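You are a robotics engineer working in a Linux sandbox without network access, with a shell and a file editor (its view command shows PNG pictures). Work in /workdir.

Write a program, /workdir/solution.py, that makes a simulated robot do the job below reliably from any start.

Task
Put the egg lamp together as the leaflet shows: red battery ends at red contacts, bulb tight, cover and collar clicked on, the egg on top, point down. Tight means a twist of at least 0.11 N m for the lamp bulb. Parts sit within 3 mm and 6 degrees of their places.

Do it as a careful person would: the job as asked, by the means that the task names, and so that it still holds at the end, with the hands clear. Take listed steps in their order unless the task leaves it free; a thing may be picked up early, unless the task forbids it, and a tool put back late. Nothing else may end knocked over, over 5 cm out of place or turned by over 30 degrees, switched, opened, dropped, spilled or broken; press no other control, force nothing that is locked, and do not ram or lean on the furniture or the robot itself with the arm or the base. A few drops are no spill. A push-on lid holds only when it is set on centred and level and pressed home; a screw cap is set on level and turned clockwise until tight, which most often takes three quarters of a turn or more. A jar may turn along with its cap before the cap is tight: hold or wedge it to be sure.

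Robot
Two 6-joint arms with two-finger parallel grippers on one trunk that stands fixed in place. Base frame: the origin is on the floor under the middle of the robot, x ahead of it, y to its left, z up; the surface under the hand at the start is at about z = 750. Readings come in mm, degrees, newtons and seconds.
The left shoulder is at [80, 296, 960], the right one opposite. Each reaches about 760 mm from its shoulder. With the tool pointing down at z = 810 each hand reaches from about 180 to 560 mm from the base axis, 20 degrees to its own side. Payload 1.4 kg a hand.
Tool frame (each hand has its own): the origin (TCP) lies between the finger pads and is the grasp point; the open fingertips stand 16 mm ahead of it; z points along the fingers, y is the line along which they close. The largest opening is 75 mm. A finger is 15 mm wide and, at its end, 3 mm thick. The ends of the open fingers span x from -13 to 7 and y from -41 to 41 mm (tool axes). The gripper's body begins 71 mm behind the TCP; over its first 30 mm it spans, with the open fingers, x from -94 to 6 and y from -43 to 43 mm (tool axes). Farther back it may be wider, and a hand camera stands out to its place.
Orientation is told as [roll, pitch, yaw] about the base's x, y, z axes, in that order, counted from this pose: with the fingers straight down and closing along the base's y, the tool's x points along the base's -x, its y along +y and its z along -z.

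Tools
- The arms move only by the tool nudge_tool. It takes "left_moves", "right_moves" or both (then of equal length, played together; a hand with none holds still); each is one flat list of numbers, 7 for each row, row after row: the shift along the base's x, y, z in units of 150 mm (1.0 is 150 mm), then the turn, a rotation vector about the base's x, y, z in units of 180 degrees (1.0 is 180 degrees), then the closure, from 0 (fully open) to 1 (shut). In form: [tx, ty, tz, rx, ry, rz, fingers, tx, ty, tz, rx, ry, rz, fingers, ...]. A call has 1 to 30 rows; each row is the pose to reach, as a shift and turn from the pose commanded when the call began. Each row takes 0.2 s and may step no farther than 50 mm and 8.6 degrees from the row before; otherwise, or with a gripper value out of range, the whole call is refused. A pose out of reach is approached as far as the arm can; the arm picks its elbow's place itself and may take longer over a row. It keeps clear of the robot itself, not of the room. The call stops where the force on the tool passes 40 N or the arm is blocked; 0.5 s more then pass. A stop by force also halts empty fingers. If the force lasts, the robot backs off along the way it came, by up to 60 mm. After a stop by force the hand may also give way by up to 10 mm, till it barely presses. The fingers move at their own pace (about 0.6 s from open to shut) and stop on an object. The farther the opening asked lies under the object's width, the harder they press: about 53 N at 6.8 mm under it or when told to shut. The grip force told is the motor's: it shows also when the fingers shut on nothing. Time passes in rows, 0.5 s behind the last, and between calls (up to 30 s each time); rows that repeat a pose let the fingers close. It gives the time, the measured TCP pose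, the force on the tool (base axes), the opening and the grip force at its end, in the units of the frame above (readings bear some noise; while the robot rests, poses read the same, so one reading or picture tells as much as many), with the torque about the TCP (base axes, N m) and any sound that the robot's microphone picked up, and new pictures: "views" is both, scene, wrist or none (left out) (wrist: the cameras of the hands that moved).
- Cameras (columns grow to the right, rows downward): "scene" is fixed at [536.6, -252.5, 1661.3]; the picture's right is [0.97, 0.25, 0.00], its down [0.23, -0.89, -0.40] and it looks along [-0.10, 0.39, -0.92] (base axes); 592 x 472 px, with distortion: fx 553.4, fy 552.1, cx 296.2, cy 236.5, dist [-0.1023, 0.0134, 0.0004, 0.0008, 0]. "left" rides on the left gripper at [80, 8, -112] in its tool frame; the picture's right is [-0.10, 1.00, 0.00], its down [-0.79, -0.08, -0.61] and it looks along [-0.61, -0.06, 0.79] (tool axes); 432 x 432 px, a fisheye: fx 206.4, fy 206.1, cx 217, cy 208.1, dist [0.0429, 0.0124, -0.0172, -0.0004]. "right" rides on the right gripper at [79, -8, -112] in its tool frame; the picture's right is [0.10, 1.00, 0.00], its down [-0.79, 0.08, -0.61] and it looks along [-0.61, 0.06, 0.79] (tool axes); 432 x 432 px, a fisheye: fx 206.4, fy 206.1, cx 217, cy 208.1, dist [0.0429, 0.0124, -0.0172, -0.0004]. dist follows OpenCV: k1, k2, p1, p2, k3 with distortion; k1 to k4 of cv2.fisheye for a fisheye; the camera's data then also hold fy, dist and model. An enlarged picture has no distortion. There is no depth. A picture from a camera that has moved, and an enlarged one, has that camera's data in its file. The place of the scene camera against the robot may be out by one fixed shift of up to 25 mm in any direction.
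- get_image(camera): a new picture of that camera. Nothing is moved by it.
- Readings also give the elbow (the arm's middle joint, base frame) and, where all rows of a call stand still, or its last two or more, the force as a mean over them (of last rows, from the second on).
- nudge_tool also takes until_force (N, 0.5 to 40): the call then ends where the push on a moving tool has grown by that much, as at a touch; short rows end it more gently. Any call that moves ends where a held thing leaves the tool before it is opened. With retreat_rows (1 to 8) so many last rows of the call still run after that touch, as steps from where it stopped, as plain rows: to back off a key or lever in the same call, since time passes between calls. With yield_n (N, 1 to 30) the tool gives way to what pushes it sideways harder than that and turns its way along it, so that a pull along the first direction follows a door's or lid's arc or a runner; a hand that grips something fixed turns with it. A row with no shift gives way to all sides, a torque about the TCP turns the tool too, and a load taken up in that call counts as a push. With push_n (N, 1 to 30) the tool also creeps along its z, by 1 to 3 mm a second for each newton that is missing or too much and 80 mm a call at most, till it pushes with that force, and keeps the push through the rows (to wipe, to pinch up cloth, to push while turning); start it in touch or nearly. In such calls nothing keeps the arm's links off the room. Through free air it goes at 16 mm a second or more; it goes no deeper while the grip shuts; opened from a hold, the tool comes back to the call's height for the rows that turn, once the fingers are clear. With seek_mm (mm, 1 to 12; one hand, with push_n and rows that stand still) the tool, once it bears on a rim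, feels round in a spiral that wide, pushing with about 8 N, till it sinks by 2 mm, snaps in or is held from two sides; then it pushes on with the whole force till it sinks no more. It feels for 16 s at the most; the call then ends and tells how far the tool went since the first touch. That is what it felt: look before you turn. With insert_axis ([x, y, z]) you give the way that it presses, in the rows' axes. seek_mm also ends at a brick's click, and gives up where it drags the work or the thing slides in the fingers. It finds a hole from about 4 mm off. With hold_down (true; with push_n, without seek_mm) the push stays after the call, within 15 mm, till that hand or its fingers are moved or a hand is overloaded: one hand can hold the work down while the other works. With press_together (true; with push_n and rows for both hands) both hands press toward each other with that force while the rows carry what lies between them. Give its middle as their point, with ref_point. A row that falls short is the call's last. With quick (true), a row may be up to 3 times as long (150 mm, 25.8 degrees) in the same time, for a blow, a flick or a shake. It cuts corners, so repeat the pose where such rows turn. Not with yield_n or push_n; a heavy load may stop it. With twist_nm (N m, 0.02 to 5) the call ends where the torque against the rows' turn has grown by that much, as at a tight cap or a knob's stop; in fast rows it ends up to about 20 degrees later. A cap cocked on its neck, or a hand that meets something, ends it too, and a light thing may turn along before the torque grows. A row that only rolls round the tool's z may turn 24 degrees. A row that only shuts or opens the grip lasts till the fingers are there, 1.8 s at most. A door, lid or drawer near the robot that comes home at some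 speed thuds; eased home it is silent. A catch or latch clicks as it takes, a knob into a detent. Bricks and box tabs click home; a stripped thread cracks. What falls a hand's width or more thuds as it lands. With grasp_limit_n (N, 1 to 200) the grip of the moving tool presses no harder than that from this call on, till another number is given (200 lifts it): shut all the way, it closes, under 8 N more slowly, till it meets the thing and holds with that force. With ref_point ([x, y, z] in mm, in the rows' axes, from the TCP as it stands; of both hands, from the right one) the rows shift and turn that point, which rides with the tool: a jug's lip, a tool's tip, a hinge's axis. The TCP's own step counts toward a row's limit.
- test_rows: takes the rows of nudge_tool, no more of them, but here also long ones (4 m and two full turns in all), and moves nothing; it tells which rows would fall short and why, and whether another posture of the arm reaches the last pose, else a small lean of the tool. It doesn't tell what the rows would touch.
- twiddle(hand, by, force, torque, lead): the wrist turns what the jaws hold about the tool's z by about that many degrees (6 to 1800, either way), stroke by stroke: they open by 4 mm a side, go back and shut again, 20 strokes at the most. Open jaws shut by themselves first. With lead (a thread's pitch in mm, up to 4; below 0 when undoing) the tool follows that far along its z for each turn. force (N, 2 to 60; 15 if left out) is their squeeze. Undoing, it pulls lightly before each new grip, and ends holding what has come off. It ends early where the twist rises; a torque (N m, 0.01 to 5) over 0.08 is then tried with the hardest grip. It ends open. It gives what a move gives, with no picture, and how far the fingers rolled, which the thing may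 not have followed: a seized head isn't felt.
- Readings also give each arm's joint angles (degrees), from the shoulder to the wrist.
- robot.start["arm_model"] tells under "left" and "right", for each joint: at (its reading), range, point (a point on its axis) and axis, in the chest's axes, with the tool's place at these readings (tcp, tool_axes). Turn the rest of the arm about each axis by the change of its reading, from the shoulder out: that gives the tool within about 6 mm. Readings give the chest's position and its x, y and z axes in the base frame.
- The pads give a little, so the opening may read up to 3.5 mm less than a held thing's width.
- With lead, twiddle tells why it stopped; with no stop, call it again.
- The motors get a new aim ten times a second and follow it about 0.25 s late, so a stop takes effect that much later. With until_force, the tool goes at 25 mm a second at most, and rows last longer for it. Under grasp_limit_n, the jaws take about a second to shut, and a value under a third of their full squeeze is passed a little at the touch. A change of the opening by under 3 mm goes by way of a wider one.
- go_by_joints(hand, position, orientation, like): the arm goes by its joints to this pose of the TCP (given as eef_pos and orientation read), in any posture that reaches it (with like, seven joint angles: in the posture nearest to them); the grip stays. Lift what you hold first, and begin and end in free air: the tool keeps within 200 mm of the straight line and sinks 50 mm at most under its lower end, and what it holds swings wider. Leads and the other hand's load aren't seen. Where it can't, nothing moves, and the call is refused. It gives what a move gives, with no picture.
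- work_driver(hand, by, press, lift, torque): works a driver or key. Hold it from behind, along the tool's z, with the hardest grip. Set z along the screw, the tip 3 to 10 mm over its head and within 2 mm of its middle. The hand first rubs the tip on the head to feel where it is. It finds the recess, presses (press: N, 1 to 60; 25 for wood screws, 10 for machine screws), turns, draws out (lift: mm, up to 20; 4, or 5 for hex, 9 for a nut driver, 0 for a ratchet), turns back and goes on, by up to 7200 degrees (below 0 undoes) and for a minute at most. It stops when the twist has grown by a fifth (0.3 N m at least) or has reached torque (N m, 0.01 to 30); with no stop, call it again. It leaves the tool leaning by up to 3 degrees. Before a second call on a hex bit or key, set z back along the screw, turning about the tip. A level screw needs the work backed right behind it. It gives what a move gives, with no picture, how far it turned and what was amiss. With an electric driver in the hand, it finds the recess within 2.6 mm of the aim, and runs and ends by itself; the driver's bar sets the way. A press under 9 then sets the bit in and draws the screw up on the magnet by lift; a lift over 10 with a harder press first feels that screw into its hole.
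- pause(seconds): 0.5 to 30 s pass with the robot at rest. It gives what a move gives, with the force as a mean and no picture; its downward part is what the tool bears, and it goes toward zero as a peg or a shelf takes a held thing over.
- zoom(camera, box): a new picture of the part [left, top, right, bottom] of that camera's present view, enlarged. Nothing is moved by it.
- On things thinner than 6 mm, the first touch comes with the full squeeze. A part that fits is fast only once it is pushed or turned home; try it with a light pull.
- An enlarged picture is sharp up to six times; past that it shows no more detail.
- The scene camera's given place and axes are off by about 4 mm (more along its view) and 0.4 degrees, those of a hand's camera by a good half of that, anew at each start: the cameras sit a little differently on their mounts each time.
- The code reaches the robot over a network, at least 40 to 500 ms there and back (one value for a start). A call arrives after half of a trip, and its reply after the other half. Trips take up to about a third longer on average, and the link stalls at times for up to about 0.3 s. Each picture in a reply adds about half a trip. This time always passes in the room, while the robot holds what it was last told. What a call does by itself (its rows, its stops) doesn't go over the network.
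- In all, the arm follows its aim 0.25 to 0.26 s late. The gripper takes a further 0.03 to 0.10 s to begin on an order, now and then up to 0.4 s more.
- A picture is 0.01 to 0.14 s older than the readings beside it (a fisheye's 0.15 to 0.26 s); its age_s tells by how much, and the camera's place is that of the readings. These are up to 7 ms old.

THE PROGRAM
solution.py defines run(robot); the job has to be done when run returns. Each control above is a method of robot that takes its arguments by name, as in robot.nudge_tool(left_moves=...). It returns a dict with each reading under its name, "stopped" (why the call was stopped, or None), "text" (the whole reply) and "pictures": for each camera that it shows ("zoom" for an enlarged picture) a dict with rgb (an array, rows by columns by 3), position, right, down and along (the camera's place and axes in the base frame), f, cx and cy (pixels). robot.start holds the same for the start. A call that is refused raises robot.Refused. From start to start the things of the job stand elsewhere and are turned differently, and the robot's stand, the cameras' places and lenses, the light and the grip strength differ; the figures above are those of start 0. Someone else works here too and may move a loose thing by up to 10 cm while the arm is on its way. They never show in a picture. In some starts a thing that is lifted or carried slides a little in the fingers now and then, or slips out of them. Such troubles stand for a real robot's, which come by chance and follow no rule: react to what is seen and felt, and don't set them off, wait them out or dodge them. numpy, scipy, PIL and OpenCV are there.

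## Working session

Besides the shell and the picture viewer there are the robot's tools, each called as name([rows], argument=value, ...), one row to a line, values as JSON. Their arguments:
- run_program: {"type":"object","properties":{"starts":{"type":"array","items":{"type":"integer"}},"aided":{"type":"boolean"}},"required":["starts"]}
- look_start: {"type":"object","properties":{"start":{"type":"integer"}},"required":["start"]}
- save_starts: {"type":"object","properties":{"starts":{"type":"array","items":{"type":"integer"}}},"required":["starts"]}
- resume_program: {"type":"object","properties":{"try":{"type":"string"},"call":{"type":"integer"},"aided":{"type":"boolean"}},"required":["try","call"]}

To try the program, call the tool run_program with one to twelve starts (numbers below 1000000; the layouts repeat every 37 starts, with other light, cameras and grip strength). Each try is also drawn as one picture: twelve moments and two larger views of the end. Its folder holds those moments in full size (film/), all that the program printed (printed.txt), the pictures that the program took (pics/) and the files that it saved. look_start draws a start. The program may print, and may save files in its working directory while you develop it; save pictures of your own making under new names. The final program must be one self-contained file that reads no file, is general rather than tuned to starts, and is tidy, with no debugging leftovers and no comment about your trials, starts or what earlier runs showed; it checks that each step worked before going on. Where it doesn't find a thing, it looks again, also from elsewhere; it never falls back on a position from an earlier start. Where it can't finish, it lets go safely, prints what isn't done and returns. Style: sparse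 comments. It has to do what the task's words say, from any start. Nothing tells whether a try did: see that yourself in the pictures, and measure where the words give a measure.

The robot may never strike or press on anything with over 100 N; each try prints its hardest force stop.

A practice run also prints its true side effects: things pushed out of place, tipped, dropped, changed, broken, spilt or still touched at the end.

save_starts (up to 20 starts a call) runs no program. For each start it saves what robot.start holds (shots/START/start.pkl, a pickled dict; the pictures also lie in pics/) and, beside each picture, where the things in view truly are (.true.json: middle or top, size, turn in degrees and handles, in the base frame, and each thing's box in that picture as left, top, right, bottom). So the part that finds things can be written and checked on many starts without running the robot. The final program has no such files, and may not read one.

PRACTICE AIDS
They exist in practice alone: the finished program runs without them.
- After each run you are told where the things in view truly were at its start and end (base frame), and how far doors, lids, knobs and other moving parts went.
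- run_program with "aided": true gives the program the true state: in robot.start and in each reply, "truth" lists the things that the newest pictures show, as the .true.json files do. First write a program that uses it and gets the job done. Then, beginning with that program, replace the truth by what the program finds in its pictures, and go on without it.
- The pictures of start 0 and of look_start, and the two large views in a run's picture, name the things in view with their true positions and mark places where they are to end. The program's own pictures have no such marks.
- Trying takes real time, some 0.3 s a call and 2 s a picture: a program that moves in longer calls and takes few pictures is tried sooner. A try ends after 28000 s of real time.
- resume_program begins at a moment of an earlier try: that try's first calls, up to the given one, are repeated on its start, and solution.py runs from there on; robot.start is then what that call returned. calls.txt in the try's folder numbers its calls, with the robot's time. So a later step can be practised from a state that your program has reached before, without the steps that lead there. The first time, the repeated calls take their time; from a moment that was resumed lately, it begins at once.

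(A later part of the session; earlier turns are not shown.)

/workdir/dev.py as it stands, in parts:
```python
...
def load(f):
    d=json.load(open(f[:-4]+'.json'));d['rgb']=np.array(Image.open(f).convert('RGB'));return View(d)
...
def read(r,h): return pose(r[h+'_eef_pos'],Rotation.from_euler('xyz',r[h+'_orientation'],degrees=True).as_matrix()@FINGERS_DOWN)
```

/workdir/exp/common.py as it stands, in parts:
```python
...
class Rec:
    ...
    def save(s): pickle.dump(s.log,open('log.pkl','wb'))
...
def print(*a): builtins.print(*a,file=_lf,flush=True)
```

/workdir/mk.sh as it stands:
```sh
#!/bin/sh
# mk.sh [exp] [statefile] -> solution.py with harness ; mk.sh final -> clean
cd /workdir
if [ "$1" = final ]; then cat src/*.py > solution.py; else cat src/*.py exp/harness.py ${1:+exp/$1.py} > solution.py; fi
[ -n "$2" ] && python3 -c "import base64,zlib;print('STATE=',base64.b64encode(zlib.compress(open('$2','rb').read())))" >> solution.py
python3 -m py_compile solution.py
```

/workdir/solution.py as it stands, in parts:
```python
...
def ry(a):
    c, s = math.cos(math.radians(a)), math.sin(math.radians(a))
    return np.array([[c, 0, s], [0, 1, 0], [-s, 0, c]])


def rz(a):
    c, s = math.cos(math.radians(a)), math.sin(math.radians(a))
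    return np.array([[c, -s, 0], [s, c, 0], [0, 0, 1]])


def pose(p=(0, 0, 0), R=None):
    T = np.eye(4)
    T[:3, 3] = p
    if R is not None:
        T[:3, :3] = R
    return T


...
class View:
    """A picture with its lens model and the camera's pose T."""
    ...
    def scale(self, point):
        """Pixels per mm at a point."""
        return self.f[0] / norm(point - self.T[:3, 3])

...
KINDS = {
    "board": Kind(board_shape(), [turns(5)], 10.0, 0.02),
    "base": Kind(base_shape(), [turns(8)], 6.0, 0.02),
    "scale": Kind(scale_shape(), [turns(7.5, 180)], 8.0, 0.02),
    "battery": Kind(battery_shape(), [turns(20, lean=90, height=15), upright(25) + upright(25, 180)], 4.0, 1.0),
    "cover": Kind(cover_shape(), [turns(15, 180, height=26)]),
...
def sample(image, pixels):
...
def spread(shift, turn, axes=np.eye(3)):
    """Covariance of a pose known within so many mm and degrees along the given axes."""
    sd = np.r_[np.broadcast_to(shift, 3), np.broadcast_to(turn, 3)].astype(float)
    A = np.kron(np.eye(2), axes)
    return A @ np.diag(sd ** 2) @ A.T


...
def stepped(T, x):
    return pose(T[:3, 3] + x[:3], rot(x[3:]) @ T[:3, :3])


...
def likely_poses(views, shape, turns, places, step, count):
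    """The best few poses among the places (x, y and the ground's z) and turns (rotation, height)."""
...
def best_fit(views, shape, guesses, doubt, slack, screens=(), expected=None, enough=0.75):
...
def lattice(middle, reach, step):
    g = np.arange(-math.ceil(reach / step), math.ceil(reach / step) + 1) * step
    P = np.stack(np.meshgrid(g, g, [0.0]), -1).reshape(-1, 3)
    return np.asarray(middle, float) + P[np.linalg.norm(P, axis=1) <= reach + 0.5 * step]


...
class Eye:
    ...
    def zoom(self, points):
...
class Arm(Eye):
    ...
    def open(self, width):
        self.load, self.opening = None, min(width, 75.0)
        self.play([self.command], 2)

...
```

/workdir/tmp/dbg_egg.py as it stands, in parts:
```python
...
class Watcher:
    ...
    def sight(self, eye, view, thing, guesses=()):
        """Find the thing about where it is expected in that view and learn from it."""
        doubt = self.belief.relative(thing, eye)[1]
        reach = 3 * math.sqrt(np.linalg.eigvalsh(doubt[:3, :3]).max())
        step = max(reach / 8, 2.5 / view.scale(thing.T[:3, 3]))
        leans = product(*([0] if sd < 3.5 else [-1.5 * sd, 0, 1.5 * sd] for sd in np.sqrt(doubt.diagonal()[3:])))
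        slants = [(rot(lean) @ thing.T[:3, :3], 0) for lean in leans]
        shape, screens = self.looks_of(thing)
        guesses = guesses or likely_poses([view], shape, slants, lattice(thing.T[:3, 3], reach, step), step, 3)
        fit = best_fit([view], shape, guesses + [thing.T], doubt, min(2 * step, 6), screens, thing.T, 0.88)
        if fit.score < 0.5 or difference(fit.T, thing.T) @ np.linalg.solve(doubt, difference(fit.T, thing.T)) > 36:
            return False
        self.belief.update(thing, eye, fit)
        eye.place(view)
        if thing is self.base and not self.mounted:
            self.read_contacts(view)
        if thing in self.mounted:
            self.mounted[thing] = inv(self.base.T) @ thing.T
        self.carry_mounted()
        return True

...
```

run_program(starts=[225])

```text
start 225: the program ran to its end; ended at 253 s after 62 calls; force stops 0; side effects: none; picture: runs/036_start225/film.png
truly, at the start (base frame, mm): egg lamp base middle [658.0, -38.0, 774.0], turned -144.0 degrees; battery middle [282.0, 160.0, 774.0], turned -58.0 degrees; battery middle [333.0, 191.0, 774.0], turned -58.0 degrees; lamp chimney middle [553.0, 168.0, 797.0], turned 127.0 degrees; lens middle [392.0, 135.0, 769.0], turned -22.0 degrees; white duck egg middle [387.0, -72.0, 772.0], turned 67.0 degrees; battery cover middle [400.0, 258.0, 784.0], turned -81.0 degrees; lamp bulb middle [289.0, 87.0, 784.0], turned 103.0 degrees; rubber collar middle [462.0, 83.0, 769.0], turned -58.0 degrees; lamp parts board middle [424.0, 154.0, 765.0], turned -58.0 degrees; egg lamp leaflet middle [722.0, 320.0, 883.0], turned -45.0 degrees
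truly, at the end (base frame, mm): egg lamp base middle [658.0, -38.0, 774.0], turned -144.0 degrees; battery middle [282.0, 160.0, 774.0], turned -58.0 degrees; battery middle [333.0, 191.0, 774.0], turned -58.0 degrees; lamp chimney middle [553.0, 168.0, 797.0], turned 127.0 degrees; lens middle [392.0, 135.0, 769.0], turned -22.0 degrees; white duck egg middle [387.0, -72.0, 772.0], turned 67.0 degrees; battery cover middle [400.0, 258.0, 784.0], turned -81.0 degrees; lamp bulb middle [289.0, 87.0, 784.0], turned 103.0 degrees; rubber collar middle [462.0, 83.0, 769.0], turned -58.0 degrees; lamp parts board middle [424.0, 154.0, 765.0], turned -58.0 degrees; kitchen scale middle [742.0, -205.0, 759.0], turned -45.0 degrees; kitchen scale tare button middle [721.0, -305.0, 769.0], slid to -0.0 (shut 0.0, open 2.0)
truly, parts that move: timer dial turns from 0 (shut) to 355 (open) degrees: 0 at the start, 0 to 0 on the way, 0 at the end; kitchen scale tare button slides from 0 (shut) to 2 (open) mm: -0 at the start, -0 to -0 on the way, -0 at the end
   cand 0.545 [ 397.89 -104.33  771.07] [ 0.13 -0.08  0.99]
   cand 0.552 [ 398.19 -104.54  770.61] [ 0.11 -0.09  0.99]
   cand 0.538 [ 398.1  -104.97  770.4 ] [ 0.05 -0.09  0.99]
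   cand 0.587 [394.19 -99.65 774.58] [ 0.54 -0.76  0.34]
   cand 0.594 [ 398.35 -105.06  776.01] [-0.4   0.9   0.18]
   cand 0.546 [398.91 -98.97 773.12] [ 0.04 -0.93  0.37]
   cand 0.563 [ 397.74 -105.92  775.83] [-0.2   0.96  0.21]
   cand 0.568 [ 397.78 -104.23  773.89] [ 0.33 -0.94 -0.05]
   cand 0.354 [ 404.29 -104.82  774.11] [-0.92  0.25  0.29]
search 9 (230,) 0.594 (array([ 398.35, -105.06,  776.01]), array([-0.4 ,  0.9 ,  0.18]))
   cand 0.889 [ 395.51 -103.13  772.11] [ 0.37 -0.88  0.29]
   cand 0.493 [ 391.66 -104.73  782.51] [ 0.32 -0.84  0.43]
   cand 0.381 [ 394.57 -106.87  779.55] [-0.68  0.62  0.39]
search 1 (10,) 0.889 (array([ 395.51, -103.13,  772.11]), array([ 0.37, -0.88,  0.29]))
sight 0.422 d [-0.09  2.24 -0.09 -0.17 -0.59 -1.64] sd [5.17 4.61 4.29 1.87 1.86 1.85] m 1.1 [ 395.3  -100.98  772.53] [ 0.35 -0.9   0.25]
TROUBLE the egg is not to be found
   cand 0.466 [ 393.63 -107.27  780.45] [0.05 0.08 1.  ]
   cand 0.647 [ 396.05 -101.41  766.39] [ 0.34 -0.88  0.32]
   cand 0.631 [ 397.79 -104.13  764.77] [-0.45  0.86  0.25]
   cand 0.358 [335.86 -78.1  786.31] [-0.45  0.86  0.23]
   cand 0.45 [ 400.9  -101.52  781.57] [-0.59 -0.77  0.26]
   cand 0.505 [ 389.95 -104.98  783.69] [-0.81  0.5   0.31]
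   cand 0.39 [ 396.07 -101.15  775.14] [0.07 0.98 0.19]
search 2 (150,) 0.603 (array([ 396.05, -101.41,  766.39]), array([ 0.34, -0.88,  0.32]))
   cand 0.898 [ 395.5  -102.32  772.11] [ 0.38 -0.88  0.28]
   cand 0.372 [ 392.98 -106.62  784.3 ] [-0.55  0.66  0.51]
search 1 (10,) 0.898 (array([ 395.5 , -102.32,  772.11]), array([ 0.38, -0.88,  0.28]))
sight 0.423 d [ 1.22 -0.37  0.08  0.26 -0.44 -1.85] sd [5.16 4.61 4.29 1.87 1.86 1.85] m 1.1 [ 396.59 -102.76  772.71] [ 0.35 -0.91  0.24]
TROUBLE the egg is not to be found
```

```bash
cd /workdir && cp solution.py tmp/dbg_egg.py && cp tmp/final_029.py solution.py
```

```text
(no output)
```

```bash
cd /workdir && cat > tmp/eggscore2.py <<'E'
import os;os.environ['OMP_NUM_THREADS']=os.environ['OPENBLAS_NUM_THREADS']='1'
import sys,json,glob,numpy as np,random,time
sys.path.insert(0,'.')
from PIL import Image
import solution as S
from multiprocessing import Pool
def view(p,img=None):
    j=json.load(open(p[:-4]+'.json'));j['rgb']=np.array(Image.open(img or p).convert('RGB').resize((432,432)))
    v=S.View(j);v.T=v.given;v.screens=[];return v
sh=S.KINDS['egg'].shape
def both(v,T0):
    doubt=S.spread(5,1.87);reach=15.5;step=max(reach/8,2.5/v.scale(T0[:3,3]));sl=[(T0[:3,:3],0)]
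    g=S.likely_poses([v],sh,sl,S.lattice(T0[:3,3],reach,step),step,3)
    a=S.best_fit([v],sh,g+[T0],doubt,min(2*step,6),(),T0,0.88)
    out=[a.score]
    if a.T is None: return [0]*4
    out.append(S.best_fit([v],sh,g+[T0],doubt,step/2,(),T0,0.88).score)
    for k in (2,3):
        g2=S.likely_poses([v],sh,[(a.T[:3,:3],0)],S.lattice(a.T[:3,3],3*step,step/k),step/k,3)
        out.append(S.best_fit([v],sh,g2,doubt,step/k,(),T0,0.88).score)
    return out
T=S.pose((390.7,-78.5,785.6),S.rz(293)@S.ry(77.5))
def pos(a):
    n,seed=a;r=np.random.default_rng(seed)
    return both(view(f'runs/030_start225/pics/{n}_zoom.png'),S.stepped(T,r.normal(0,1,6)*[2,2,2,1.5,1.5,1.5]))
def neg(p): return both(view('runs/030_start225/pics/130_zoom.png',p),T)
if __name__=='__main__':
  with Pool(min(8,os.cpu_count())) as P:
    A=np.array(P.map(pos,[(n,s+10*i) for i,n in enumerate('068 081 094 107 118 130'.split()) for s in range(8)]))
    print('egg: median',np.median(A,0).round(2),'pass',(np.maximum(A,A[:,:1])>=.5).mean(0).round(2))
    random.seed(1);L=random.sample([p for d in glob.glob('runs/0[23][09]_start*') for p in sorted(glob.glob(d+'/pics/*zoom.png'))[8:-16] if '225' not in d],300)
    B=np.array(P.map(neg,L));print('other: median',np.median(B,0).round(2),'pass',(np.maximum(B,B[:,:1])>=.5).sum(0))
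E
time python3 tmp/eggscore2.py
```

```text
egg: median [0.44 0.67 0.67 0.67] pass [0.19 1.   1.   1.  ]
other: median [0.25 0.24 0.25 0.25] pass [ 9  9 12 12]
real	1m5.510s
user	2m4.119s
sys	0m3.086s
```

```bash
cd /workdir && python3 - <<'E'
old='''        fit = best_fit([view], shape, guesses + [thing.T], doubt, min(2 * step, 6), screens, thing.T, 0.88)
'''
new=old+'''        if fit.score < 0.5 and thing.name == "egg":  # stronger edges nearby can draw the fit off a faint outline
            fit = best_fit([view], shape, guesses + [thing.T], doubt, step / 2, screens, thing.T, 0.88)
'''
for p in ('src/g_see.py','tmp/dbg_egg.py'):
    s=open(p).read();assert s.count(old)==1;open(p,'w').write(s.replace(old,new))
E
cp tmp/dbg_egg.py solution.py
```

```text
(no output)
```

run_program(starts=[225])

```text
start 225: the program ran to its end; ended at 288 s after 88 calls; force stops 0; side effects: none; picture: runs/037_start225/film.png
truly, at the start (base frame, mm): egg lamp base middle [658.0, -38.0, 774.0], turned -144.0 degrees; battery middle [282.0, 160.0, 774.0], turned -58.0 degrees; battery middle [333.0, 191.0, 774.0], turned -58.0 degrees; lamp chimney middle [553.0, 168.0, 797.0], turned 127.0 degrees; lens middle [392.0, 135.0, 769.0], turned -22.0 degrees; white duck egg middle [387.0, -72.0, 772.0], turned 67.0 degrees; battery cover middle [400.0, 258.0, 784.0], turned -81.0 degrees; lamp bulb middle [289.0, 87.0, 784.0], turned 103.0 degrees; rubber collar middle [462.0, 83.0, 769.0], turned -58.0 degrees; lamp parts board middle [424.0, 154.0, 765.0], turned -58.0 degrees; egg lamp leaflet middle [722.0, 320.0, 883.0], turned -45.0 degrees
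truly, at the end (base frame, mm): egg lamp base middle [489.0, -103.0, 774.0], turned 137.0 degrees; battery middle [282.0, 160.0, 774.0], turned -58.0 degrees; battery middle [333.0, 191.0, 774.0], turned -58.0 degrees; lamp chimney middle [553.0, 168.0, 797.0], turned 127.0 degrees; lens middle [392.0, 135.0, 769.0], turned -22.0 degrees; white duck egg middle [382.0, 33.0, 790.0], turned -148.0 degrees; battery cover middle [400.0, 258.0, 784.0], turned -81.0 degrees; lamp bulb middle [289.0, 87.0, 784.0], turned 103.0 degrees; rubber collar middle [462.0, 83.0, 769.0], turned -58.0 degrees; lamp parts board middle [424.0, 154.0, 765.0], turned -58.0 degrees; kitchen scale middle [742.0, -205.0, 759.0], turned -45.0 degrees; kitchen scale tare button middle [721.0, -305.0, 769.0], slid to -0.0 (shut 0.0, open 2.0); timer dial middle [870.0, 49.0, 798.0], turned to 0.0 degrees (shut 0.0, open 355.0); kitchen timer middle [870.0, 49.0, 767.0], turned -45.0 degrees
truly, parts that move: timer dial turns from 0 (shut) to 355 (open) degrees: 0 at the start, 0 to 0 on the way, 0 at the end; kitchen scale tare button slides from 0 (shut) to 2 (open) mm: -0 at the start, -0 to -0 on the way, -0 at the end
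   cand 0.531 [ 397.93 -104.64  770.51] [ 0.13 -0.05  0.99]
   cand 0.549 [ 398.18 -104.91  770.05] [ 0.13 -0.07  0.99]
   cand 0.538 [ 398.04 -105.09  769.94] [ 0.13 -0.06  0.99]
   cand 0.575 [394.09 -99.69 774.79] [ 0.57 -0.76  0.32]
   cand 0.6 [ 398.49 -105.1   776.28] [-0.4  0.9  0.2]
   cand 0.56 [398.96 -99.06 772.81] [ 0.06 -0.92  0.39]
   cand 0.55 [ 397.85 -106.51  775.55] [-0.21  0.95  0.24]
   cand 0.56 [ 397.8  -104.05  774.08] [ 0.33 -0.94 -0.05]
search 9 (230,) 0.6 (array([ 398.49, -105.1 ,  776.28]), array([-0.4,  0.9,  0.2]))
   cand 0.885 [ 396.91 -104.11  772.81] [ 0.37 -0.88  0.28]
   cand 0.879 [ 396.82 -104.12  773.13] [ 0.36 -0.88  0.3 ]
   cand 0.566 [ 393.52 -104.72  779.86] [ 0.52 -0.83  0.21]
search 1 (10,) 0.885 (array([ 396.91, -104.11,  772.81]), array([ 0.37, -0.88,  0.28]))
sight 0.432 d [-2.39  2.18  0.24  0.37 -0.26 -1.39] sd [5.11 4.6  4.3  1.87 1.86 1.85] m 1.1 [ 394.56 -101.9   772.86] [ 0.35 -0.9   0.24]
sight 0.582 d [-2.45  3.96 -3.88 -0.65  0.08  0.91] sd [5.11 4.6  4.3  1.87 1.86 1.85] m 2.4 [ 394.5  -100.12  768.74] [ 0.39 -0.89  0.25]
sight 0.687 d [ 0.8   0.97 -1.36 -0.11 -0.14  0.08] sd [2.75 2.7  2.75 1.99 2.27 1.71] m 0.5 [395.67 -99.84 767.91] [ 0.39 -0.88  0.25]
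sight 0.69 d [ 0.35  0.32 -0.46  2.27 -2.92 -0.02] sd [2.1  2.26 3.   6.04 5.61 2.  ] m 0.4 [385.94   3.44 811.17] [-0.04 -0.04  1.  ]
```

```bash
cd /workdir && ./mk.sh final && diff tmp/final_029.py solution.py; cp solution.py tmp/final_038.py; awk 'length>120' solution.py | wc -l
```

```text
1129a1130,1131
>         if fit.score < 0.5 and thing.name == "egg":  # stronger edges nearby can draw the fit off a faint outline
>             fit = best_fit([view], shape, guesses + [thing.T], doubt, step / 2, screens, thing.T, 0.88)
0
```

run_program(starts=[236,237,238,239,240,241,242,243,244,245,246,247])

```text
start 236: the program ran to its end; ended at 805 s after 327 calls; force stops 0; side effects: none; picture: runs/038_start236/film.png
truly, at the start (base frame, mm): egg lamp base middle [646.0, -102.0, 774.0], turned -160.0 degrees; battery middle [320.0, 72.0, 774.0], turned -45.0 degrees; battery middle [363.0, 115.0, 774.0], turned -45.0 degrees; lamp chimney middle [554.0, 101.0, 797.0], turned 131.0 degrees; lens middle [283.0, 181.0, 761.0], turned -76.0 degrees; white duck egg middle [550.0, -186.0, 772.0], turned 100.0 degrees; battery cover middle [491.0, 179.0, 784.0], turned -68.0 degrees; lamp bulb middle [367.0, -39.0, 776.0], turned 144.0 degrees; rubber collar middle [472.0, 38.0, 769.0], turned -110.0 degrees; lamp parts board middle [460.0, 99.0, 765.0], turned -45.0 degrees
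truly, at the end (base frame, mm): egg lamp base middle [534.0, -156.0, 774.0], turned 143.0 degrees; battery middle [555.0, -200.0, 793.0], turned -37.0 degrees; battery middle [580.0, -163.0, 793.0], turned 143.0 degrees; lamp chimney middle [500.0, -130.0, 817.0], turned 94.0 degrees; lens middle [500.0, -130.0, 856.0], turned -130.0 degrees; white duck egg middle [500.0, -130.0, 897.0], turned 76.0 degrees; battery cover middle [568.0, -181.0, 804.0], turned 144.0 degrees; lamp bulb middle [501.0, -131.0, 808.0], turned -50.0 degrees; rubber collar middle [500.0, -130.0, 868.0], turned -105.0 degrees; partly peeled egg middle [230.0, 807.0, 884.0], turned 32.0 degrees; wide aluminium pot middle [186.0, 804.0, 838.0], turned -45.0 degrees; speckled boiled egg middle [290.0, 850.0, 860.0], turned 127.0 degrees
truly, parts that move: timer dial turns from 0 (shut) to 355 (open) degrees: 0 at the start, 0 to 0 on the way, 0 at the end; kitchen scale tare button slides from 0 (shut) to 2 (open) mm: -0 at the start, -0 to -0 on the way, -0 at the end
The lamp is put together.

start 237: the program ran to its end; ended at 736 s after 298 calls; force stops 0; side effects: none; picture: runs/038_start237/film.png
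truly, at the start (base frame, mm): egg lamp base middle [591.0, -92.0, 774.0], turned 47.0 degrees; battery middle [301.0, 29.0, 774.0], turned -41.0 degrees; battery middle [340.0, 74.0, 774.0], turned -41.0 degrees; lamp chimney middle [580.0, 99.0, 797.0], turned 55.0 degrees; lens middle [515.0, 148.0, 769.0], turned -9.0 degrees; white duck egg middle [433.0, -63.0, 790.0], turned -41.0 degrees; battery cover middle [374.0, 223.0, 781.0], turned 85.0 degrees; lamp bulb middle [344.0, -50.0, 784.0], turned -161.0 degrees; rubber collar middle [491.0, 65.0, 769.0], turned -35.0 degrees; lamp parts board middle [438.0, 65.0, 765.0], turned -41.0 degrees
truly, at the end (base frame, mm): egg lamp base middle [516.0, -209.0, 774.0], turned 130.0 degrees; battery middle [525.0, -255.0, 793.0], turned -50.0 degrees; battery middle [559.0, -227.0, 793.0], turned 130.0 degrees; lamp chimney middle [490.0, -177.0, 817.0], turned 15.0 degrees; lens middle [490.0, -178.0, 856.0], turned -36.0 degrees; white duck egg middle [490.0, -177.0, 897.0], turned -61.0 degrees; battery cover middle [543.0, -241.0, 804.0], turned -50.0 degrees; lamp bulb middle [490.0, -177.0, 808.0], turned -1.0 degrees; rubber collar middle [490.0, -177.0, 868.0], turned -42.0 degrees; boiled egg middle [236.0, 724.0, 853.0], turned 164.0 degrees; boiled egg middle [105.0, 711.0, 850.0], turned -52.0 degrees; boiled egg middle [264.0, 762.0, 850.0], turned -144.0 degrees; partly peeled egg middle [194.0, 772.0, 884.0], turned 32.0 degrees; boiled egg middle [26.0, 675.0, 848.0], turned 171.0 degrees; boiled egg middle [221.0, 781.0, 848.0], turned 152.0 degrees; wide aluminium pot middle [151.0, 769.0, 838.0], turned -45.0 degrees
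truly, parts that move: timer dial turns from 0 (shut) to 355 (open) degrees: 0 at the start, 0 to 0 on the way, 0 at the end; kitchen scale tare button slides from 0 (shut) to 2 (open) mm: -0 at the start, -0 to -0 on the way, -0 at the end
The lamp is put together.

start 238: the program ran to its end; ended at 684 s after 303 calls; force stops 0; side effects: none; picture: runs/038_start238/film.png
truly, at the start (base frame, mm): egg lamp base middle [602.0, -1.0, 774.0], turned 71.0 degrees; battery middle [283.0, 144.0, 774.0], turned -36.0 degrees; battery middle [319.0, 193.0, 774.0], turned -36.0 degrees; lamp chimney middle [541.0, 235.0, 797.0], turned 177.0 degrees; lens middle [473.0, 286.0, 769.0], turned 139.0 degrees; white duck egg middle [422.0, 64.0, 790.0], turned -36.0 degrees; battery cover middle [363.0, 358.0, 782.0], turned 122.0 degrees; lamp bulb middle [331.0, 88.0, 784.0], turned 4.0 degrees; rubber collar middle [478.0, 141.0, 769.0], turned -36.0 degrees; lamp parts board middle [417.0, 192.0, 765.0], turned -36.0 degrees
truly, at the end (base frame, mm): egg lamp base middle [509.0, -77.0, 774.0], turned 133.0 degrees; battery middle [522.0, -124.0, 793.0], turned -47.0 degrees; battery middle [553.0, -92.0, 793.0], turned 133.0 degrees; lamp chimney middle [480.0, -47.0, 817.0], turned 139.0 degrees; lens middle [479.0, -46.0, 856.0], turned 90.0 degrees; white duck egg middle [480.0, -47.0, 897.0], turned -69.0 degrees; battery cover middle [537.0, -108.0, 804.0], turned 133.0 degrees; lamp bulb middle [480.0, -46.0, 808.0], turned 151.0 degrees; rubber collar middle [480.0, -47.0, 868.0], turned 111.0 degrees; lamp parts board middle [417.0, 192.0, 765.0], turned -36.0 degrees
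truly, parts that move: kitchen scale tare button slides from 0 (shut) to 2 (open) mm: -0 at the start, -0 to -0 on the way, -0 at the end; timer dial turns from 0 (shut) to 355 (open) degrees: 0 at the start, 0 to 0 on the way, 0 at the end
The lamp is put together.

start 239: the program ran to its end; ended at 757 s after 319 calls; force stops 0; side effects: none; picture: runs/038_start239/film.png
truly, at the start (base frame, mm): egg lamp base middle [679.0, -50.0, 774.0], turned 162.0 degrees; battery middle [288.0, 77.0, 774.0], turned -48.0 degrees; battery middle [333.0, 117.0, 774.0], turned -48.0 degrees; lamp chimney middle [553.0, 107.0, 797.0], turned -164.0 degrees; lens middle [465.0, 145.0, 769.0], turned 95.0 degrees; white duck egg middle [410.0, -79.0, 789.0], turned -98.0 degrees; battery cover middle [382.0, 268.0, 781.0], turned 177.0 degrees; lamp bulb middle [350.0, 18.0, 784.0], turned -48.0 degrees; rubber collar middle [440.0, 45.0, 769.0], turned 105.0 degrees; lamp parts board middle [429.0, 95.0, 765.0], turned -48.0 degrees
truly, at the end (base frame, mm): egg lamp base middle [520.0, -138.0, 774.0], turned 137.0 degrees; battery middle [536.0, -184.0, 793.0], turned -43.0 degrees; battery middle [565.0, -150.0, 793.0], turned 137.0 degrees; lamp chimney middle [488.0, -109.0, 817.0], turned 164.0 degrees; lens middle [488.0, -109.0, 856.0], turned 69.0 degrees; white duck egg middle [488.0, -109.0, 897.0], turned -112.0 degrees; battery cover middle [551.0, -167.0, 804.0], turned 137.0 degrees; lamp bulb middle [489.0, -109.0, 808.0], turned 111.0 degrees; rubber collar middle [488.0, -109.0, 868.0], turned 103.0 degrees; partly peeled egg middle [230.0, 807.0, 884.0], turned 32.0 degrees; wide aluminium pot middle [186.0, 804.0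, 838.0], turned -45.0 degrees; speckled boiled egg middle [290.0, 850.0, 860.0], turned 127.0 degrees; lamp parts board middle [429.0, 95.0, 765.0], turned -48.0 degrees
truly, parts that move: kitchen scale tare button slides from 0 (shut) to 2 (open) mm: -0 at the start, -0 to -0 on the way, -0 at the end; timer dial turns from 0 (shut) to 355 (open) degrees: 0 at the start, 0 to 0 on the way, 0 at the end
The lamp is put together.

start 240: the program ran to its end; ended at 766 s after 315 calls; force stops 0; side effects: none; picture: runs/038_start240/film.png
truly, at the start (base frame, mm): egg lamp base middle [595.0, -75.0, 774.0], turned -120.0 degrees; battery middle [244.0, 70.0, 774.0], turned -45.0 degrees; battery middle [287.0, 113.0, 774.0], turned -45.0 degrees; lamp chimney middle [515.0, 89.0, 797.0], turned 76.0 degrees; lens middle [438.0, 127.0, 769.0], turned -136.0 degrees; white duck egg middle [425.0, -160.0, 772.0], turned -58.0 degrees; battery cover middle [344.0, 253.0, 782.0], turned 130.0 degrees; lamp bulb middle [363.0, -1.0, 784.0], turned 121.0 degrees; rubber collar middle [457.0, 19.0, 769.0], turned 55.0 degrees; lamp parts board middle [384.0, 97.0, 765.0], turned -45.0 degrees; egg lamp leaflet middle [676.0, 242.0, 883.0], turned -54.0 degrees
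truly, at the end (base frame, mm): egg lamp base middle [487.0, -163.0, 774.0], turned 153.0 degrees; battery middle [534.0, -162.0, 793.0], turned 153.0 degrees; battery middle [513.0, -201.0, 793.0], turned -27.0 degrees; lamp chimney middle [449.0, -145.0, 817.0], turned 68.0 degrees; lens middle [450.0, -145.0, 856.0], turned -151.0 degrees; white duck egg middle [450.0, -145.0, 897.0], turned -87.0 degrees; battery cover middle [524.0, -183.0, 804.0], turned -27.0 degrees; lamp bulb middle [450.0, -144.0, 807.0], turned -84.0 degrees; rubber collar middle [449.0, -145.0, 868.0], turned 19.0 degrees; boiled egg middle [84.0, 692.0, 860.0], turned -56.0 degrees; boiled egg middle [111.0, 728.0, 857.0], turned -151.0 degrees; boiled egg middle [228.0, 797.0, 850.0], turned -144.0 degrees; boiled egg middle [70.0, 746.0, 850.0], turned -52.0 degrees; partly peeled egg middle [159.0, 807.0, 884.0], turned 32.0 degrees; wide aluminium pot middle [116.0, 804.0, 838.0], turned -45.0 degrees; boiled egg middle [89.0, 810.0, 850.0], turned -161.0 degrees
truly, parts that move: timer dial turns from 0 (shut) to 355 (open) degrees: 0 at the start, 0 to 0 on the way, 0 at the end; kitchen scale tare button slides from 0 (shut) to 2 (open) mm: -0 at the start, -0 to -0 on the way, -0 at the end
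The lamp is put together.

start 241: the program ran to its end; ended at 728 s after 281 calls; force stops 0; side effects: none; picture: runs/038_start241/film.png
truly, at the start (base frame, mm): egg lamp base middle [608.0, -43.0, 774.0], turned 166.0 degrees; battery middle [249.0, 72.0, 774.0], turned -45.0 degrees; battery middle [292.0, 115.0, 774.0], turned -45.0 degrees; lamp chimney middle [523.0, 91.0, 797.0], turned 179.0 degrees; lens middle [381.0, 121.0, 769.0], turned 94.0 degrees; white duck egg middle [371.0, -89.0, 789.0], turned 42.0 degrees; battery cover middle [328.0, 232.0, 783.0], turned -99.0 degrees; lamp bulb middle [329.0, 31.0, 784.0], turned -123.0 degrees; rubber collar middle [442.0, 39.0, 769.0], turned -45.0 degrees; lamp parts board middle [389.0, 99.0, 765.0], turned -45.0 degrees; egg lamp leaflet middle [655.0, 270.0, 883.0], turned -57.0 degrees
truly, at the end (base frame, mm): egg lamp base middle [491.0, -178.0, 774.0], turned 138.0 degrees; battery middle [507.0, -221.0, 793.0], turned -42.0 degrees; battery middle [536.0, -188.0, 793.0], turned 138.0 degrees; lamp chimney middle [459.0, -151.0, 817.0], turned 149.0 degrees; lens middle [459.0, -151.0, 856.0], turned 48.0 degrees; white duck egg middle [459.0, -151.0, 897.0], turned 26.0 degrees; battery cover middle [522.0, -206.0, 804.0], turned 138.0 degrees; lamp bulb middle [459.0, -150.0, 808.0], turned 31.0 degrees; rubber collar middle [459.0, -151.0, 868.0], turned -63.0 degrees; boiled egg middle [130.0, 689.0, 851.0], turned -171.0 degrees; partly peeled egg middle [158.0, 807.0, 884.0], turned 32.0 degrees; wide aluminium pot middle [115.0, 805.0, 838.0], turned -45.0 degrees; lamp parts board middle [389.0, 99.0, 765.0], turned -45.0 degrees; egg lamp leaflet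 middle [655.0, 270.0, 883.0], turned -57.0 degrees
truly, parts that move: kitchen scale tare button slides from 0 (shut) to 2 (open) mm: -0 at the start, -0 to -0 on the way, -0 at the end; timer dial turns from 0 (shut) to 355 (open) degrees: 0 at the start, 0 to 0 on the way, 0 at the end
The lamp is put together.

start 242: the program ran to its end; ended at 812 s after 323 calls; force stops 0; side effects: none; picture: runs/038_start242/film.png
truly, at the start (base frame, mm): egg lamp base middle [600.0, -53.0, 774.0], turned 32.0 degrees; battery middle [276.0, 89.0, 774.0], turned -47.0 degrees; battery middle [320.0, 130.0, 774.0], turned -47.0 degrees; lamp chimney middle [544.0, 95.0, 797.0], turned -150.0 degrees; lens middle [485.0, 171.0, 769.0], turned 76.0 degrees; white duck egg middle [378.0, -52.0, 789.0], turned -125.0 degrees; battery cover middle [365.0, 222.0, 784.0], turned -152.0 degrees; lamp bulb middle [315.0, 4.0, 784.0], turned 17.0 degrees; rubber collar middle [484.0, 36.0, 769.0], turned -97.0 degrees; lamp parts board middle [416.0, 111.0, 765.0], turned -47.0 degrees; egg lamp leaflet middle [676.0, 259.0, 883.0], turned -44.0 degrees
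truly, at the end (base frame, mm): egg lamp base middle [481.0, -162.0, 774.0], turned 124.0 degrees; battery middle [486.0, -210.0, 793.0], turned -56.0 degrees; battery middle [523.0, -186.0, 793.0], turned 124.0 degrees; lamp chimney middle [457.0, -127.0, 817.0], turned 173.0 degrees; lens middle [457.0, -127.0, 856.0], turned 23.0 degrees; white duck egg middle [457.0, -127.0, 897.0], turned -139.0 degrees; battery cover middle [505.0, -197.0, 804.0], turned 124.0 degrees; lamp bulb middle [458.0, -127.0, 808.0], turned 172.0 degrees; rubber collar middle [457.0, -127.0, 868.0], turned -122.0 degrees; wide aluminium pot middle [115.0, 805.0, 838.0], turned -45.0 degrees; lamp parts board middle [416.0, 111.0, 765.0], turned -47.0 degrees
truly, parts that move: timer dial turns from 0 (shut) to 355 (open) degrees: 0 at the start, 0 to 0 on the way, 0 at the end; kitchen scale tare button slides from 0 (shut) to 2 (open) mm: -0 at the start, -0 to -0 on the way, -0 at the end
The lamp is put together.

start 243: the program ran to its end; ended at 620 s after 269 calls; force stops 0; side effects: none; picture: runs/038_start243/film.png
truly, at the start (base frame, mm): egg lamp base middle [619.0, -71.0, 774.0], turned -153.0 degrees; battery middle [234.0, 92.0, 774.0], turned -45.0 degrees; battery middle [276.0, 134.0, 774.0], turned -45.0 degrees; lamp chimney middle [494.0, 82.0, 797.0], turned 120.0 degrees; lens middle [363.0, 101.0, 769.0], turned -45.0 degrees; white duck egg middle [360.0, -9.0, 790.0], turned -45.0 degrees; battery cover middle [343.0, 241.0, 784.0], turned -33.0 degrees; lamp bulb middle [284.0, 28.0, 784.0], turned 95.0 degrees; rubber collar middle [433.0, 22.0, 769.0], turned -151.0 degrees; lamp parts board middle [374.0, 119.0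, 765.0], turned -45.0 degrees; egg lamp leaflet middle [693.0, 281.0, 883.0], turned -39.0 degrees
truly, at the end (base frame, mm): egg lamp base middle [477.0, -116.0, 774.0], turned -149.0 degrees; battery middle [524.0, -113.0, 793.0], turned 31.0 degrees; battery middle [501.0, -76.0, 793.0], turned -149.0 degrees; lamp chimney middle [441.0, -137.0, 817.0], turned 99.0 degrees; lens middle [441.0, -137.0, 856.0], turned -77.0 degrees; white duck egg middle [441.0, -137.0, 897.0], turned -58.0 degrees; battery cover middle [513.0, -94.0, 804.0], turned -148.0 degrees; lamp bulb middle [441.0, -138.0, 808.0], turned -113.0 degrees; rubber collar middle [441.0, -137.0, 868.0], turned -154.0 degrees; lamp parts board middle [374.0, 118.0, 765.0], turned -45.0 degrees; wide aluminium pot middle [116.0, 804.0, 838.0], turned -45.0 degrees
truly, parts that move: timer dial turns from 0 (shut) to 355 (open) degrees: 0 at the start, 0 to 0 on the way, 0 at the end; kitchen scale tare button slides from 0 (shut) to 2 (open) mm: -0 at the start, -0 to -0 on the way, -0 at the end
The lamp is put together.

start 244: the program ran to its end; ended at 1209 s after 426 calls; force stops 0; side effects: none; picture: runs/038_start244/film.png
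truly, at the start (base frame, mm): egg lamp base middle [720.0, -93.0, 774.0], turned 77.0 degrees; battery middle [408.0, 105.0, 774.0], turned -47.0 degrees; battery middle [451.0, 146.0, 774.0], turned -47.0 degrees; lamp chimney middle [622.0, 165.0, 797.0], turned 19.0 degrees; lens middle [537.0, 110.0, 769.0], turned -47.0 degrees; white duck egg middle [475.0, -78.0, 781.0], turned 24.0 degrees; battery cover middle [516.0, 260.0, 784.0], turned -100.0 degrees; lamp bulb middle [440.0, 38.0, 784.0], turned -176.0 degrees; rubber collar middle [598.0, 32.0, 769.0], turned 60.0 degrees; lamp parts board middle [548.0, 128.0, 765.0], turned -47.0 degrees
truly, at the end (base frame, mm): egg lamp base middle [586.0, -154.0, 774.0], turned 130.0 degrees; lamp chimney middle [559.0, -122.0, 817.0], turned -22.0 degrees; lens middle [559.0, -122.0, 856.0], turned -70.0 degrees; white duck egg middle [526.0, 3.0, 790.0], turned 38.0 degrees; battery cover middle [612.0, -186.0, 804.0], turned -50.0 degrees; rubber collar middle [593.0, 33.0, 769.0], turned 59.0 degrees; wide aluminium pot middle [257.0, 805.0, 838.0], turned -45.0 degrees; boiled egg middle [411.0, 786.0, 840.0], turned -44.0 degrees
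truly, parts that move: kitchen scale tare button slides from 0 (shut) to 2 (open) mm: -0 at the start, -0 to -0 on the way, -0 at the end; timer dial turns from 0 (shut) to 355 (open) degrees: 0 at the start, 0 to 0 on the way, 0 at the end
Not put in place: collar, egg (the collar is not to be found).

start 245: the program ran to its end; ended at 1001 s after 386 calls; force stops 0; side effects: none; picture: runs/038_start245/film.png
truly, at the start (base frame, mm): egg lamp base middle [521.0, -522.0, 774.0], turned 143.0 degrees; battery middle [328.0, -175.0, 774.0], turned -90.0 degrees; battery middle [388.0, -175.0, 774.0], turned -90.0 degrees; lamp chimney middle [529.0, -273.0, 797.0], turned 28.0 degrees; lens middle [634.0, -63.0, 761.0], turned -144.0 degrees; white duck egg middle [396.0, -514.0, 772.0], turned 98.0 degrees; battery cover middle [515.0, -175.0, 784.0], turned -90.0 degrees; lamp bulb middle [348.0, -288.0, 784.0], turned -156.0 degrees; rubber collar middle [440.0, -335.0, 769.0], turned -90.0 degrees; lamp parts board middle [445.0, -255.0, 765.0], turned -90.0 degrees; kitchen scale middle [430.0, -720.0, 759.0], turned -90.0 degrees; kitchen scale tare button middle [344.0, -775.0, 769.0], slid to -0.0 (shut 0.0, open 2.0)
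truly, at the end (base frame, mm): egg lamp base middle [378.0, -518.0, 774.0], turned 144.0 degrees; battery middle [398.0, -561.0, 793.0], turned -36.0 degrees; battery middle [424.0, -525.0, 793.0], turned 144.0 degrees; lamp chimney middle [344.0, -493.0, 817.0], turned -12.0 degrees; white duck egg middle [344.0, -493.0, 897.0], turned -9.0 degrees; battery cover middle [412.0, -543.0, 804.0], turned 144.0 degrees; lamp bulb middle [344.0, -493.0, 808.0], turned -31.0 degrees; rubber collar middle [344.0, -493.0, 868.0], turned -98.0 degrees; lamp parts board middle [445.0, -255.0, 765.0], turned -90.0 degrees; kitchen scale middle [430.0, -720.0, 759.0], turned -90.0 degrees; boiled egg middle [635.0, 427.0, 843.0], turned -92.0 degrees; kitchen scale tare button middle [344.0, -775.0, 769.0], slid to -0.0 (shut 0.0, open 2.0); boiled egg middle [649.0, 379.0, 860.0], turned -101.0 degrees; boiled egg middle [672.0, 476.0, 850.0], turned -15.0 degrees; boiled egg middle [677.0, 428.0, 850.0], turned -97.0 degrees; boiled egg middle [679.0, 346.0, 851.0], turned 144.0 degrees
truly, parts that move: kitchen scale tare button slides from 0 (shut) to 2 (open) mm: -0 at the start, -0 to -0 on the way, -0 at the end; timer dial turns from 0 (shut) to 355 (open) degrees: 0 at the start, 0 to 0 on the way, 0 at the end
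The lamp is put together.

start 246: the program ran to its end; ended at 1086 s after 448 calls; force stops 0; side effects: none; picture: runs/038_start246/film.png
truly, at the start (base frame, mm): egg lamp base middle [699.0, -47.0, 774.0], turned -165.0 degrees; battery middle [294.0, 95.0, 774.0], turned -37.0 degrees; battery middle [330.0, 143.0, 774.0], turned -37.0 degrees; lamp chimney middle [393.0, 79.0, 797.0], turned 169.0 degrees; lens middle [462.0, 195.0, 769.0], turned 36.0 degrees; white duck egg middle [581.0, -68.0, 773.0], turned -112.0 degrees; battery cover middle [330.0, 249.0, 782.0], turned 83.0 degrees; lamp bulb middle [331.0, 26.0, 784.0], turned -85.0 degrees; rubber collar middle [521.0, 67.0, 769.0], turned 162.0 degrees; lamp parts board middle [428.0, 141.0, 765.0], turned -37.0 degrees; egg lamp leaflet middle [754.0, 286.0, 883.0], turned -58.0 degrees; boiled egg middle [293.0, 688.0, 842.0], turned -144.0 degrees
truly, at the end (base frame, mm): egg lamp base middle [520.0, -134.0, 774.0], turned 137.0 degrees; lamp chimney middle [490.0, -104.0, 817.0], turned 145.0 degrees; lens middle [490.0, -104.0, 856.0], turned -9.0 degrees; white duck egg middle [490.0, -104.0, 897.0], turned 65.0 degrees; battery cover middle [551.0, -162.0, 804.0], turned -43.0 degrees; rubber collar middle [490.0, -104.0, 868.0], turned 136.0 degrees; partly peeled egg middle [230.0, 807.0, 884.0], turned 32.0 degrees; boiled egg middle [341.0, 786.0, 840.0], turned -44.0 degrees; boiled egg middle [299.0, 797.0, 850.0], turned -144.0 degrees; wide aluminium pot middle [186.0, 804.0, 838.0], turned -45.0 degrees; lamp parts board middle [428.0, 141.0, 765.0], turned -37.0 degrees; speckled boiled egg middle [290.0, 850.0, 860.0], turned 127.0 degrees
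truly, parts that move: kitchen scale tare button slides from 0 (shut) to 2 (open) mm: -0 at the start, -0 to -0 on the way, -0 at the end; timer dial turns from 0 (shut) to 355 (open) degrees: 0 at the start, 0 to 0 on the way, 0 at the end
The lamp is put together.

start 247: the program ran to its end; ended at 667 s after 302 calls; force stops 0; side effects: none; picture: runs/038_start247/film.png
truly, at the start (base frame, mm): egg lamp base middle [619.0, -64.0, 774.0], turned 46.0 degrees; battery middle [279.0, 67.0, 774.0], turned -40.0 degrees; battery middle [318.0, 113.0, 774.0], turned -40.0 degrees; lamp chimney middle [538.0, 141.0, 797.0], turned 70.0 degrees; lens middle [420.0, 207.0, 769.0], turned -111.0 degrees; white duck egg middle [403.0, -72.0, 789.0], turned 139.0 degrees; battery cover middle [321.0, 237.0, 781.0], turned 129.0 degrees; lamp bulb middle [366.0, 9.0, 784.0], turned -178.0 degrees; rubber collar middle [472.0, 10.0, 769.0], turned 117.0 degrees; lamp parts board middle [416.0, 106.0, 765.0], turned -40.0 degrees; egg lamp leaflet middle [699.0, 289.0, 883.0], turned -40.0 degrees
truly, at the end (base frame, mm): egg lamp base middle [492.0, -150.0, 774.0], turned 57.0 degrees; battery middle [451.0, -172.0, 793.0], turned -123.0 degrees; battery middle [487.0, -196.0, 793.0], turned 57.0 degrees; lamp chimney middle [514.0, -114.0, 817.0], turned 22.0 degrees; lens middle [515.0, -114.0, 856.0], turned -147.0 degrees; white duck egg middle [514.0, -114.0, 897.0], turned 117.0 degrees; battery cover middle [469.0, -185.0, 804.0], turned 57.0 degrees; lamp bulb middle [514.0, -114.0, 808.0], turned -18.0 degrees; rubber collar middle [514.0, -114.0, 868.0], turned 97.0 degrees; boiled egg middle [154.0, 738.0, 857.0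], turned 115.0 degrees; boiled egg middle [111.0, 728.0, 857.0], turned -151.0 degrees; boiled egg middle [70.0, 746.0, 850.0], turned -52.0 degrees; boiled egg middle [107.0, 770.0, 848.0], turned 10.0 degrees; partly peeled egg middle [159.0, 807.0, 884.0], turned 32.0 degrees; boiled egg middle [186.0, 817.0, 848.0], turned 152.0 degrees; wide aluminium pot middle [116.0, 804.0, 838.0], turned -45.0 degrees
truly, parts that move: timer dial turns from 0 (shut) to 355 (open) degrees: 0 at the start, 0 to 0 on the way, 0 at the end; kitchen scale tare button slides from 0 (shut) to 2 (open) mm: -0 at the start, -0 to -0 on the way, -0 at the end
The lamp is put together.
```

```bash
cd /workdir && python3 - <<'E'
import glob,os
from PIL import Image, ImageDraw
import numpy as np
d='runs/038_start244'
P=sorted(glob.glob(d+'/pics/*.png'))[3:];C=[l.split() for l in open(d+'/calls.txt')]
sh=[int(c[0]) for c in C if c[3] in('zoom','get_image')];m=dict(zip(sh,P))
print(' '.join((os.path.basename(m[int(c[0])])[:-4] if int(c[0]) in m else '%s:%s%.1f'%(c[0],c[3][0],float(c[1])-float(p[1]))) for p,c in zip(C[-150:],C[-149:])))
def br(im):
    a=np.array(im.convert('RGB'))/1.;a=(np.clip(a/np.percentile(a,99.5),0,1)**.7*255).astype(np.uint8);return Image.fromarray(a)
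L=P[-63:];S=170;W=Image.new('RGB',(9*S,7*S))
for k,p in enumerate(L):
    im=Image.open(p)
    if 'scene' in p: im=im.crop((160,100,480,380))
    f=S/max(im.size);im=br(im).resize((int(im.width*f),int(im.height*f)),Image.LANCZOS);ImageDraw.Draw(im).text((2,2),os.path.basename(p)[:-4],fill='blue');W.paste(im,(k%9*S,k//9*S))
W.save('tmp/f244.png')
E
```

```text
278:n7.0 321_zoom 280:n3.7 323_zoom 282:n1.8 283:n2.6 284:n4.0 285:n2.2 286:n1.6 287:n2.9 288:g1.0 332_zoom 290:n6.4 334_scene 292:n16.8 336_zoom 294:n4.3 338_zoom 296:n1.8 297:n2.6 298:n2.3 342_zoom 300:n7.3 301:n1.1 345_zoom 303:n2.2 347_zoom 305:n2.0 306:n1.9 307:n2.1 308:n1.7 309:n1.6 310:n3.5 355_zoom 312:n8.0 313:n1.0 358_scene 315:n9.4 316:n1.4 361_zoom 318:n3.8 363_zoom 320:n1.9 321:n2.7 322:n2.0 367_zoom 324:n7.4 369_zoom 326:n2.6 371_zoom 328:n2.2 329:n1.9 330:n1.5 331:n1.6 332:n1.6 333:n2.5 379_zoom 335:n3.7 381_zoom 337:n5.8 383_scene 339:n18.1 340:n1.0 386_zoom 342:n2.0 343:g1.0 344:g1.1 345:n6.7 346:n6.0 392_left 348:n4.3 394_left 350:n3.9 396_zoom 352:n18.0 353:n7.4 354:n1.1 401_zoom 356:n2.1 357:g1.0 358:g1.1 359:n6.7 360:n5.9 407_left 362:n4.4 409_left 364:n3.8 411_zoom 366:n17.0 367:n7.3 368:n1.0 416_zoom 370:g1.4 371:g1.0 372:n6.7 373:n5.9 421_left 375:n4.4 423_left 377:n3.7 425_zoom 379:n16.3 380:n7.4 381:n1.0 430_zoom 383:n2.0 384:g1.0 385:g1.1 386:n6.6 387:n6.0 436_left 389:n4.5 438_left 391:n3.8 440_zoom 393:n16.2 394:n7.3 395:n1.1 444_zoom 397:n1.9 398:g1.1 399:g1.0 400:n6.7 401:n6.0 451_left 403:n4.5 453_left 405:n3.8 455_zoom 407:n16.3 408:n7.4 409:n1.0 459_zoom 411:g1.4 412:g1.0 413:n6.7 414:n6.0 465_left 416:n4.4 467_left 418:n3.8 469_zoom 420:n16.9 421:n7.4 422:n1.1 473_zoom 424:g1.4 425:g1.1 426:n6.6
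```

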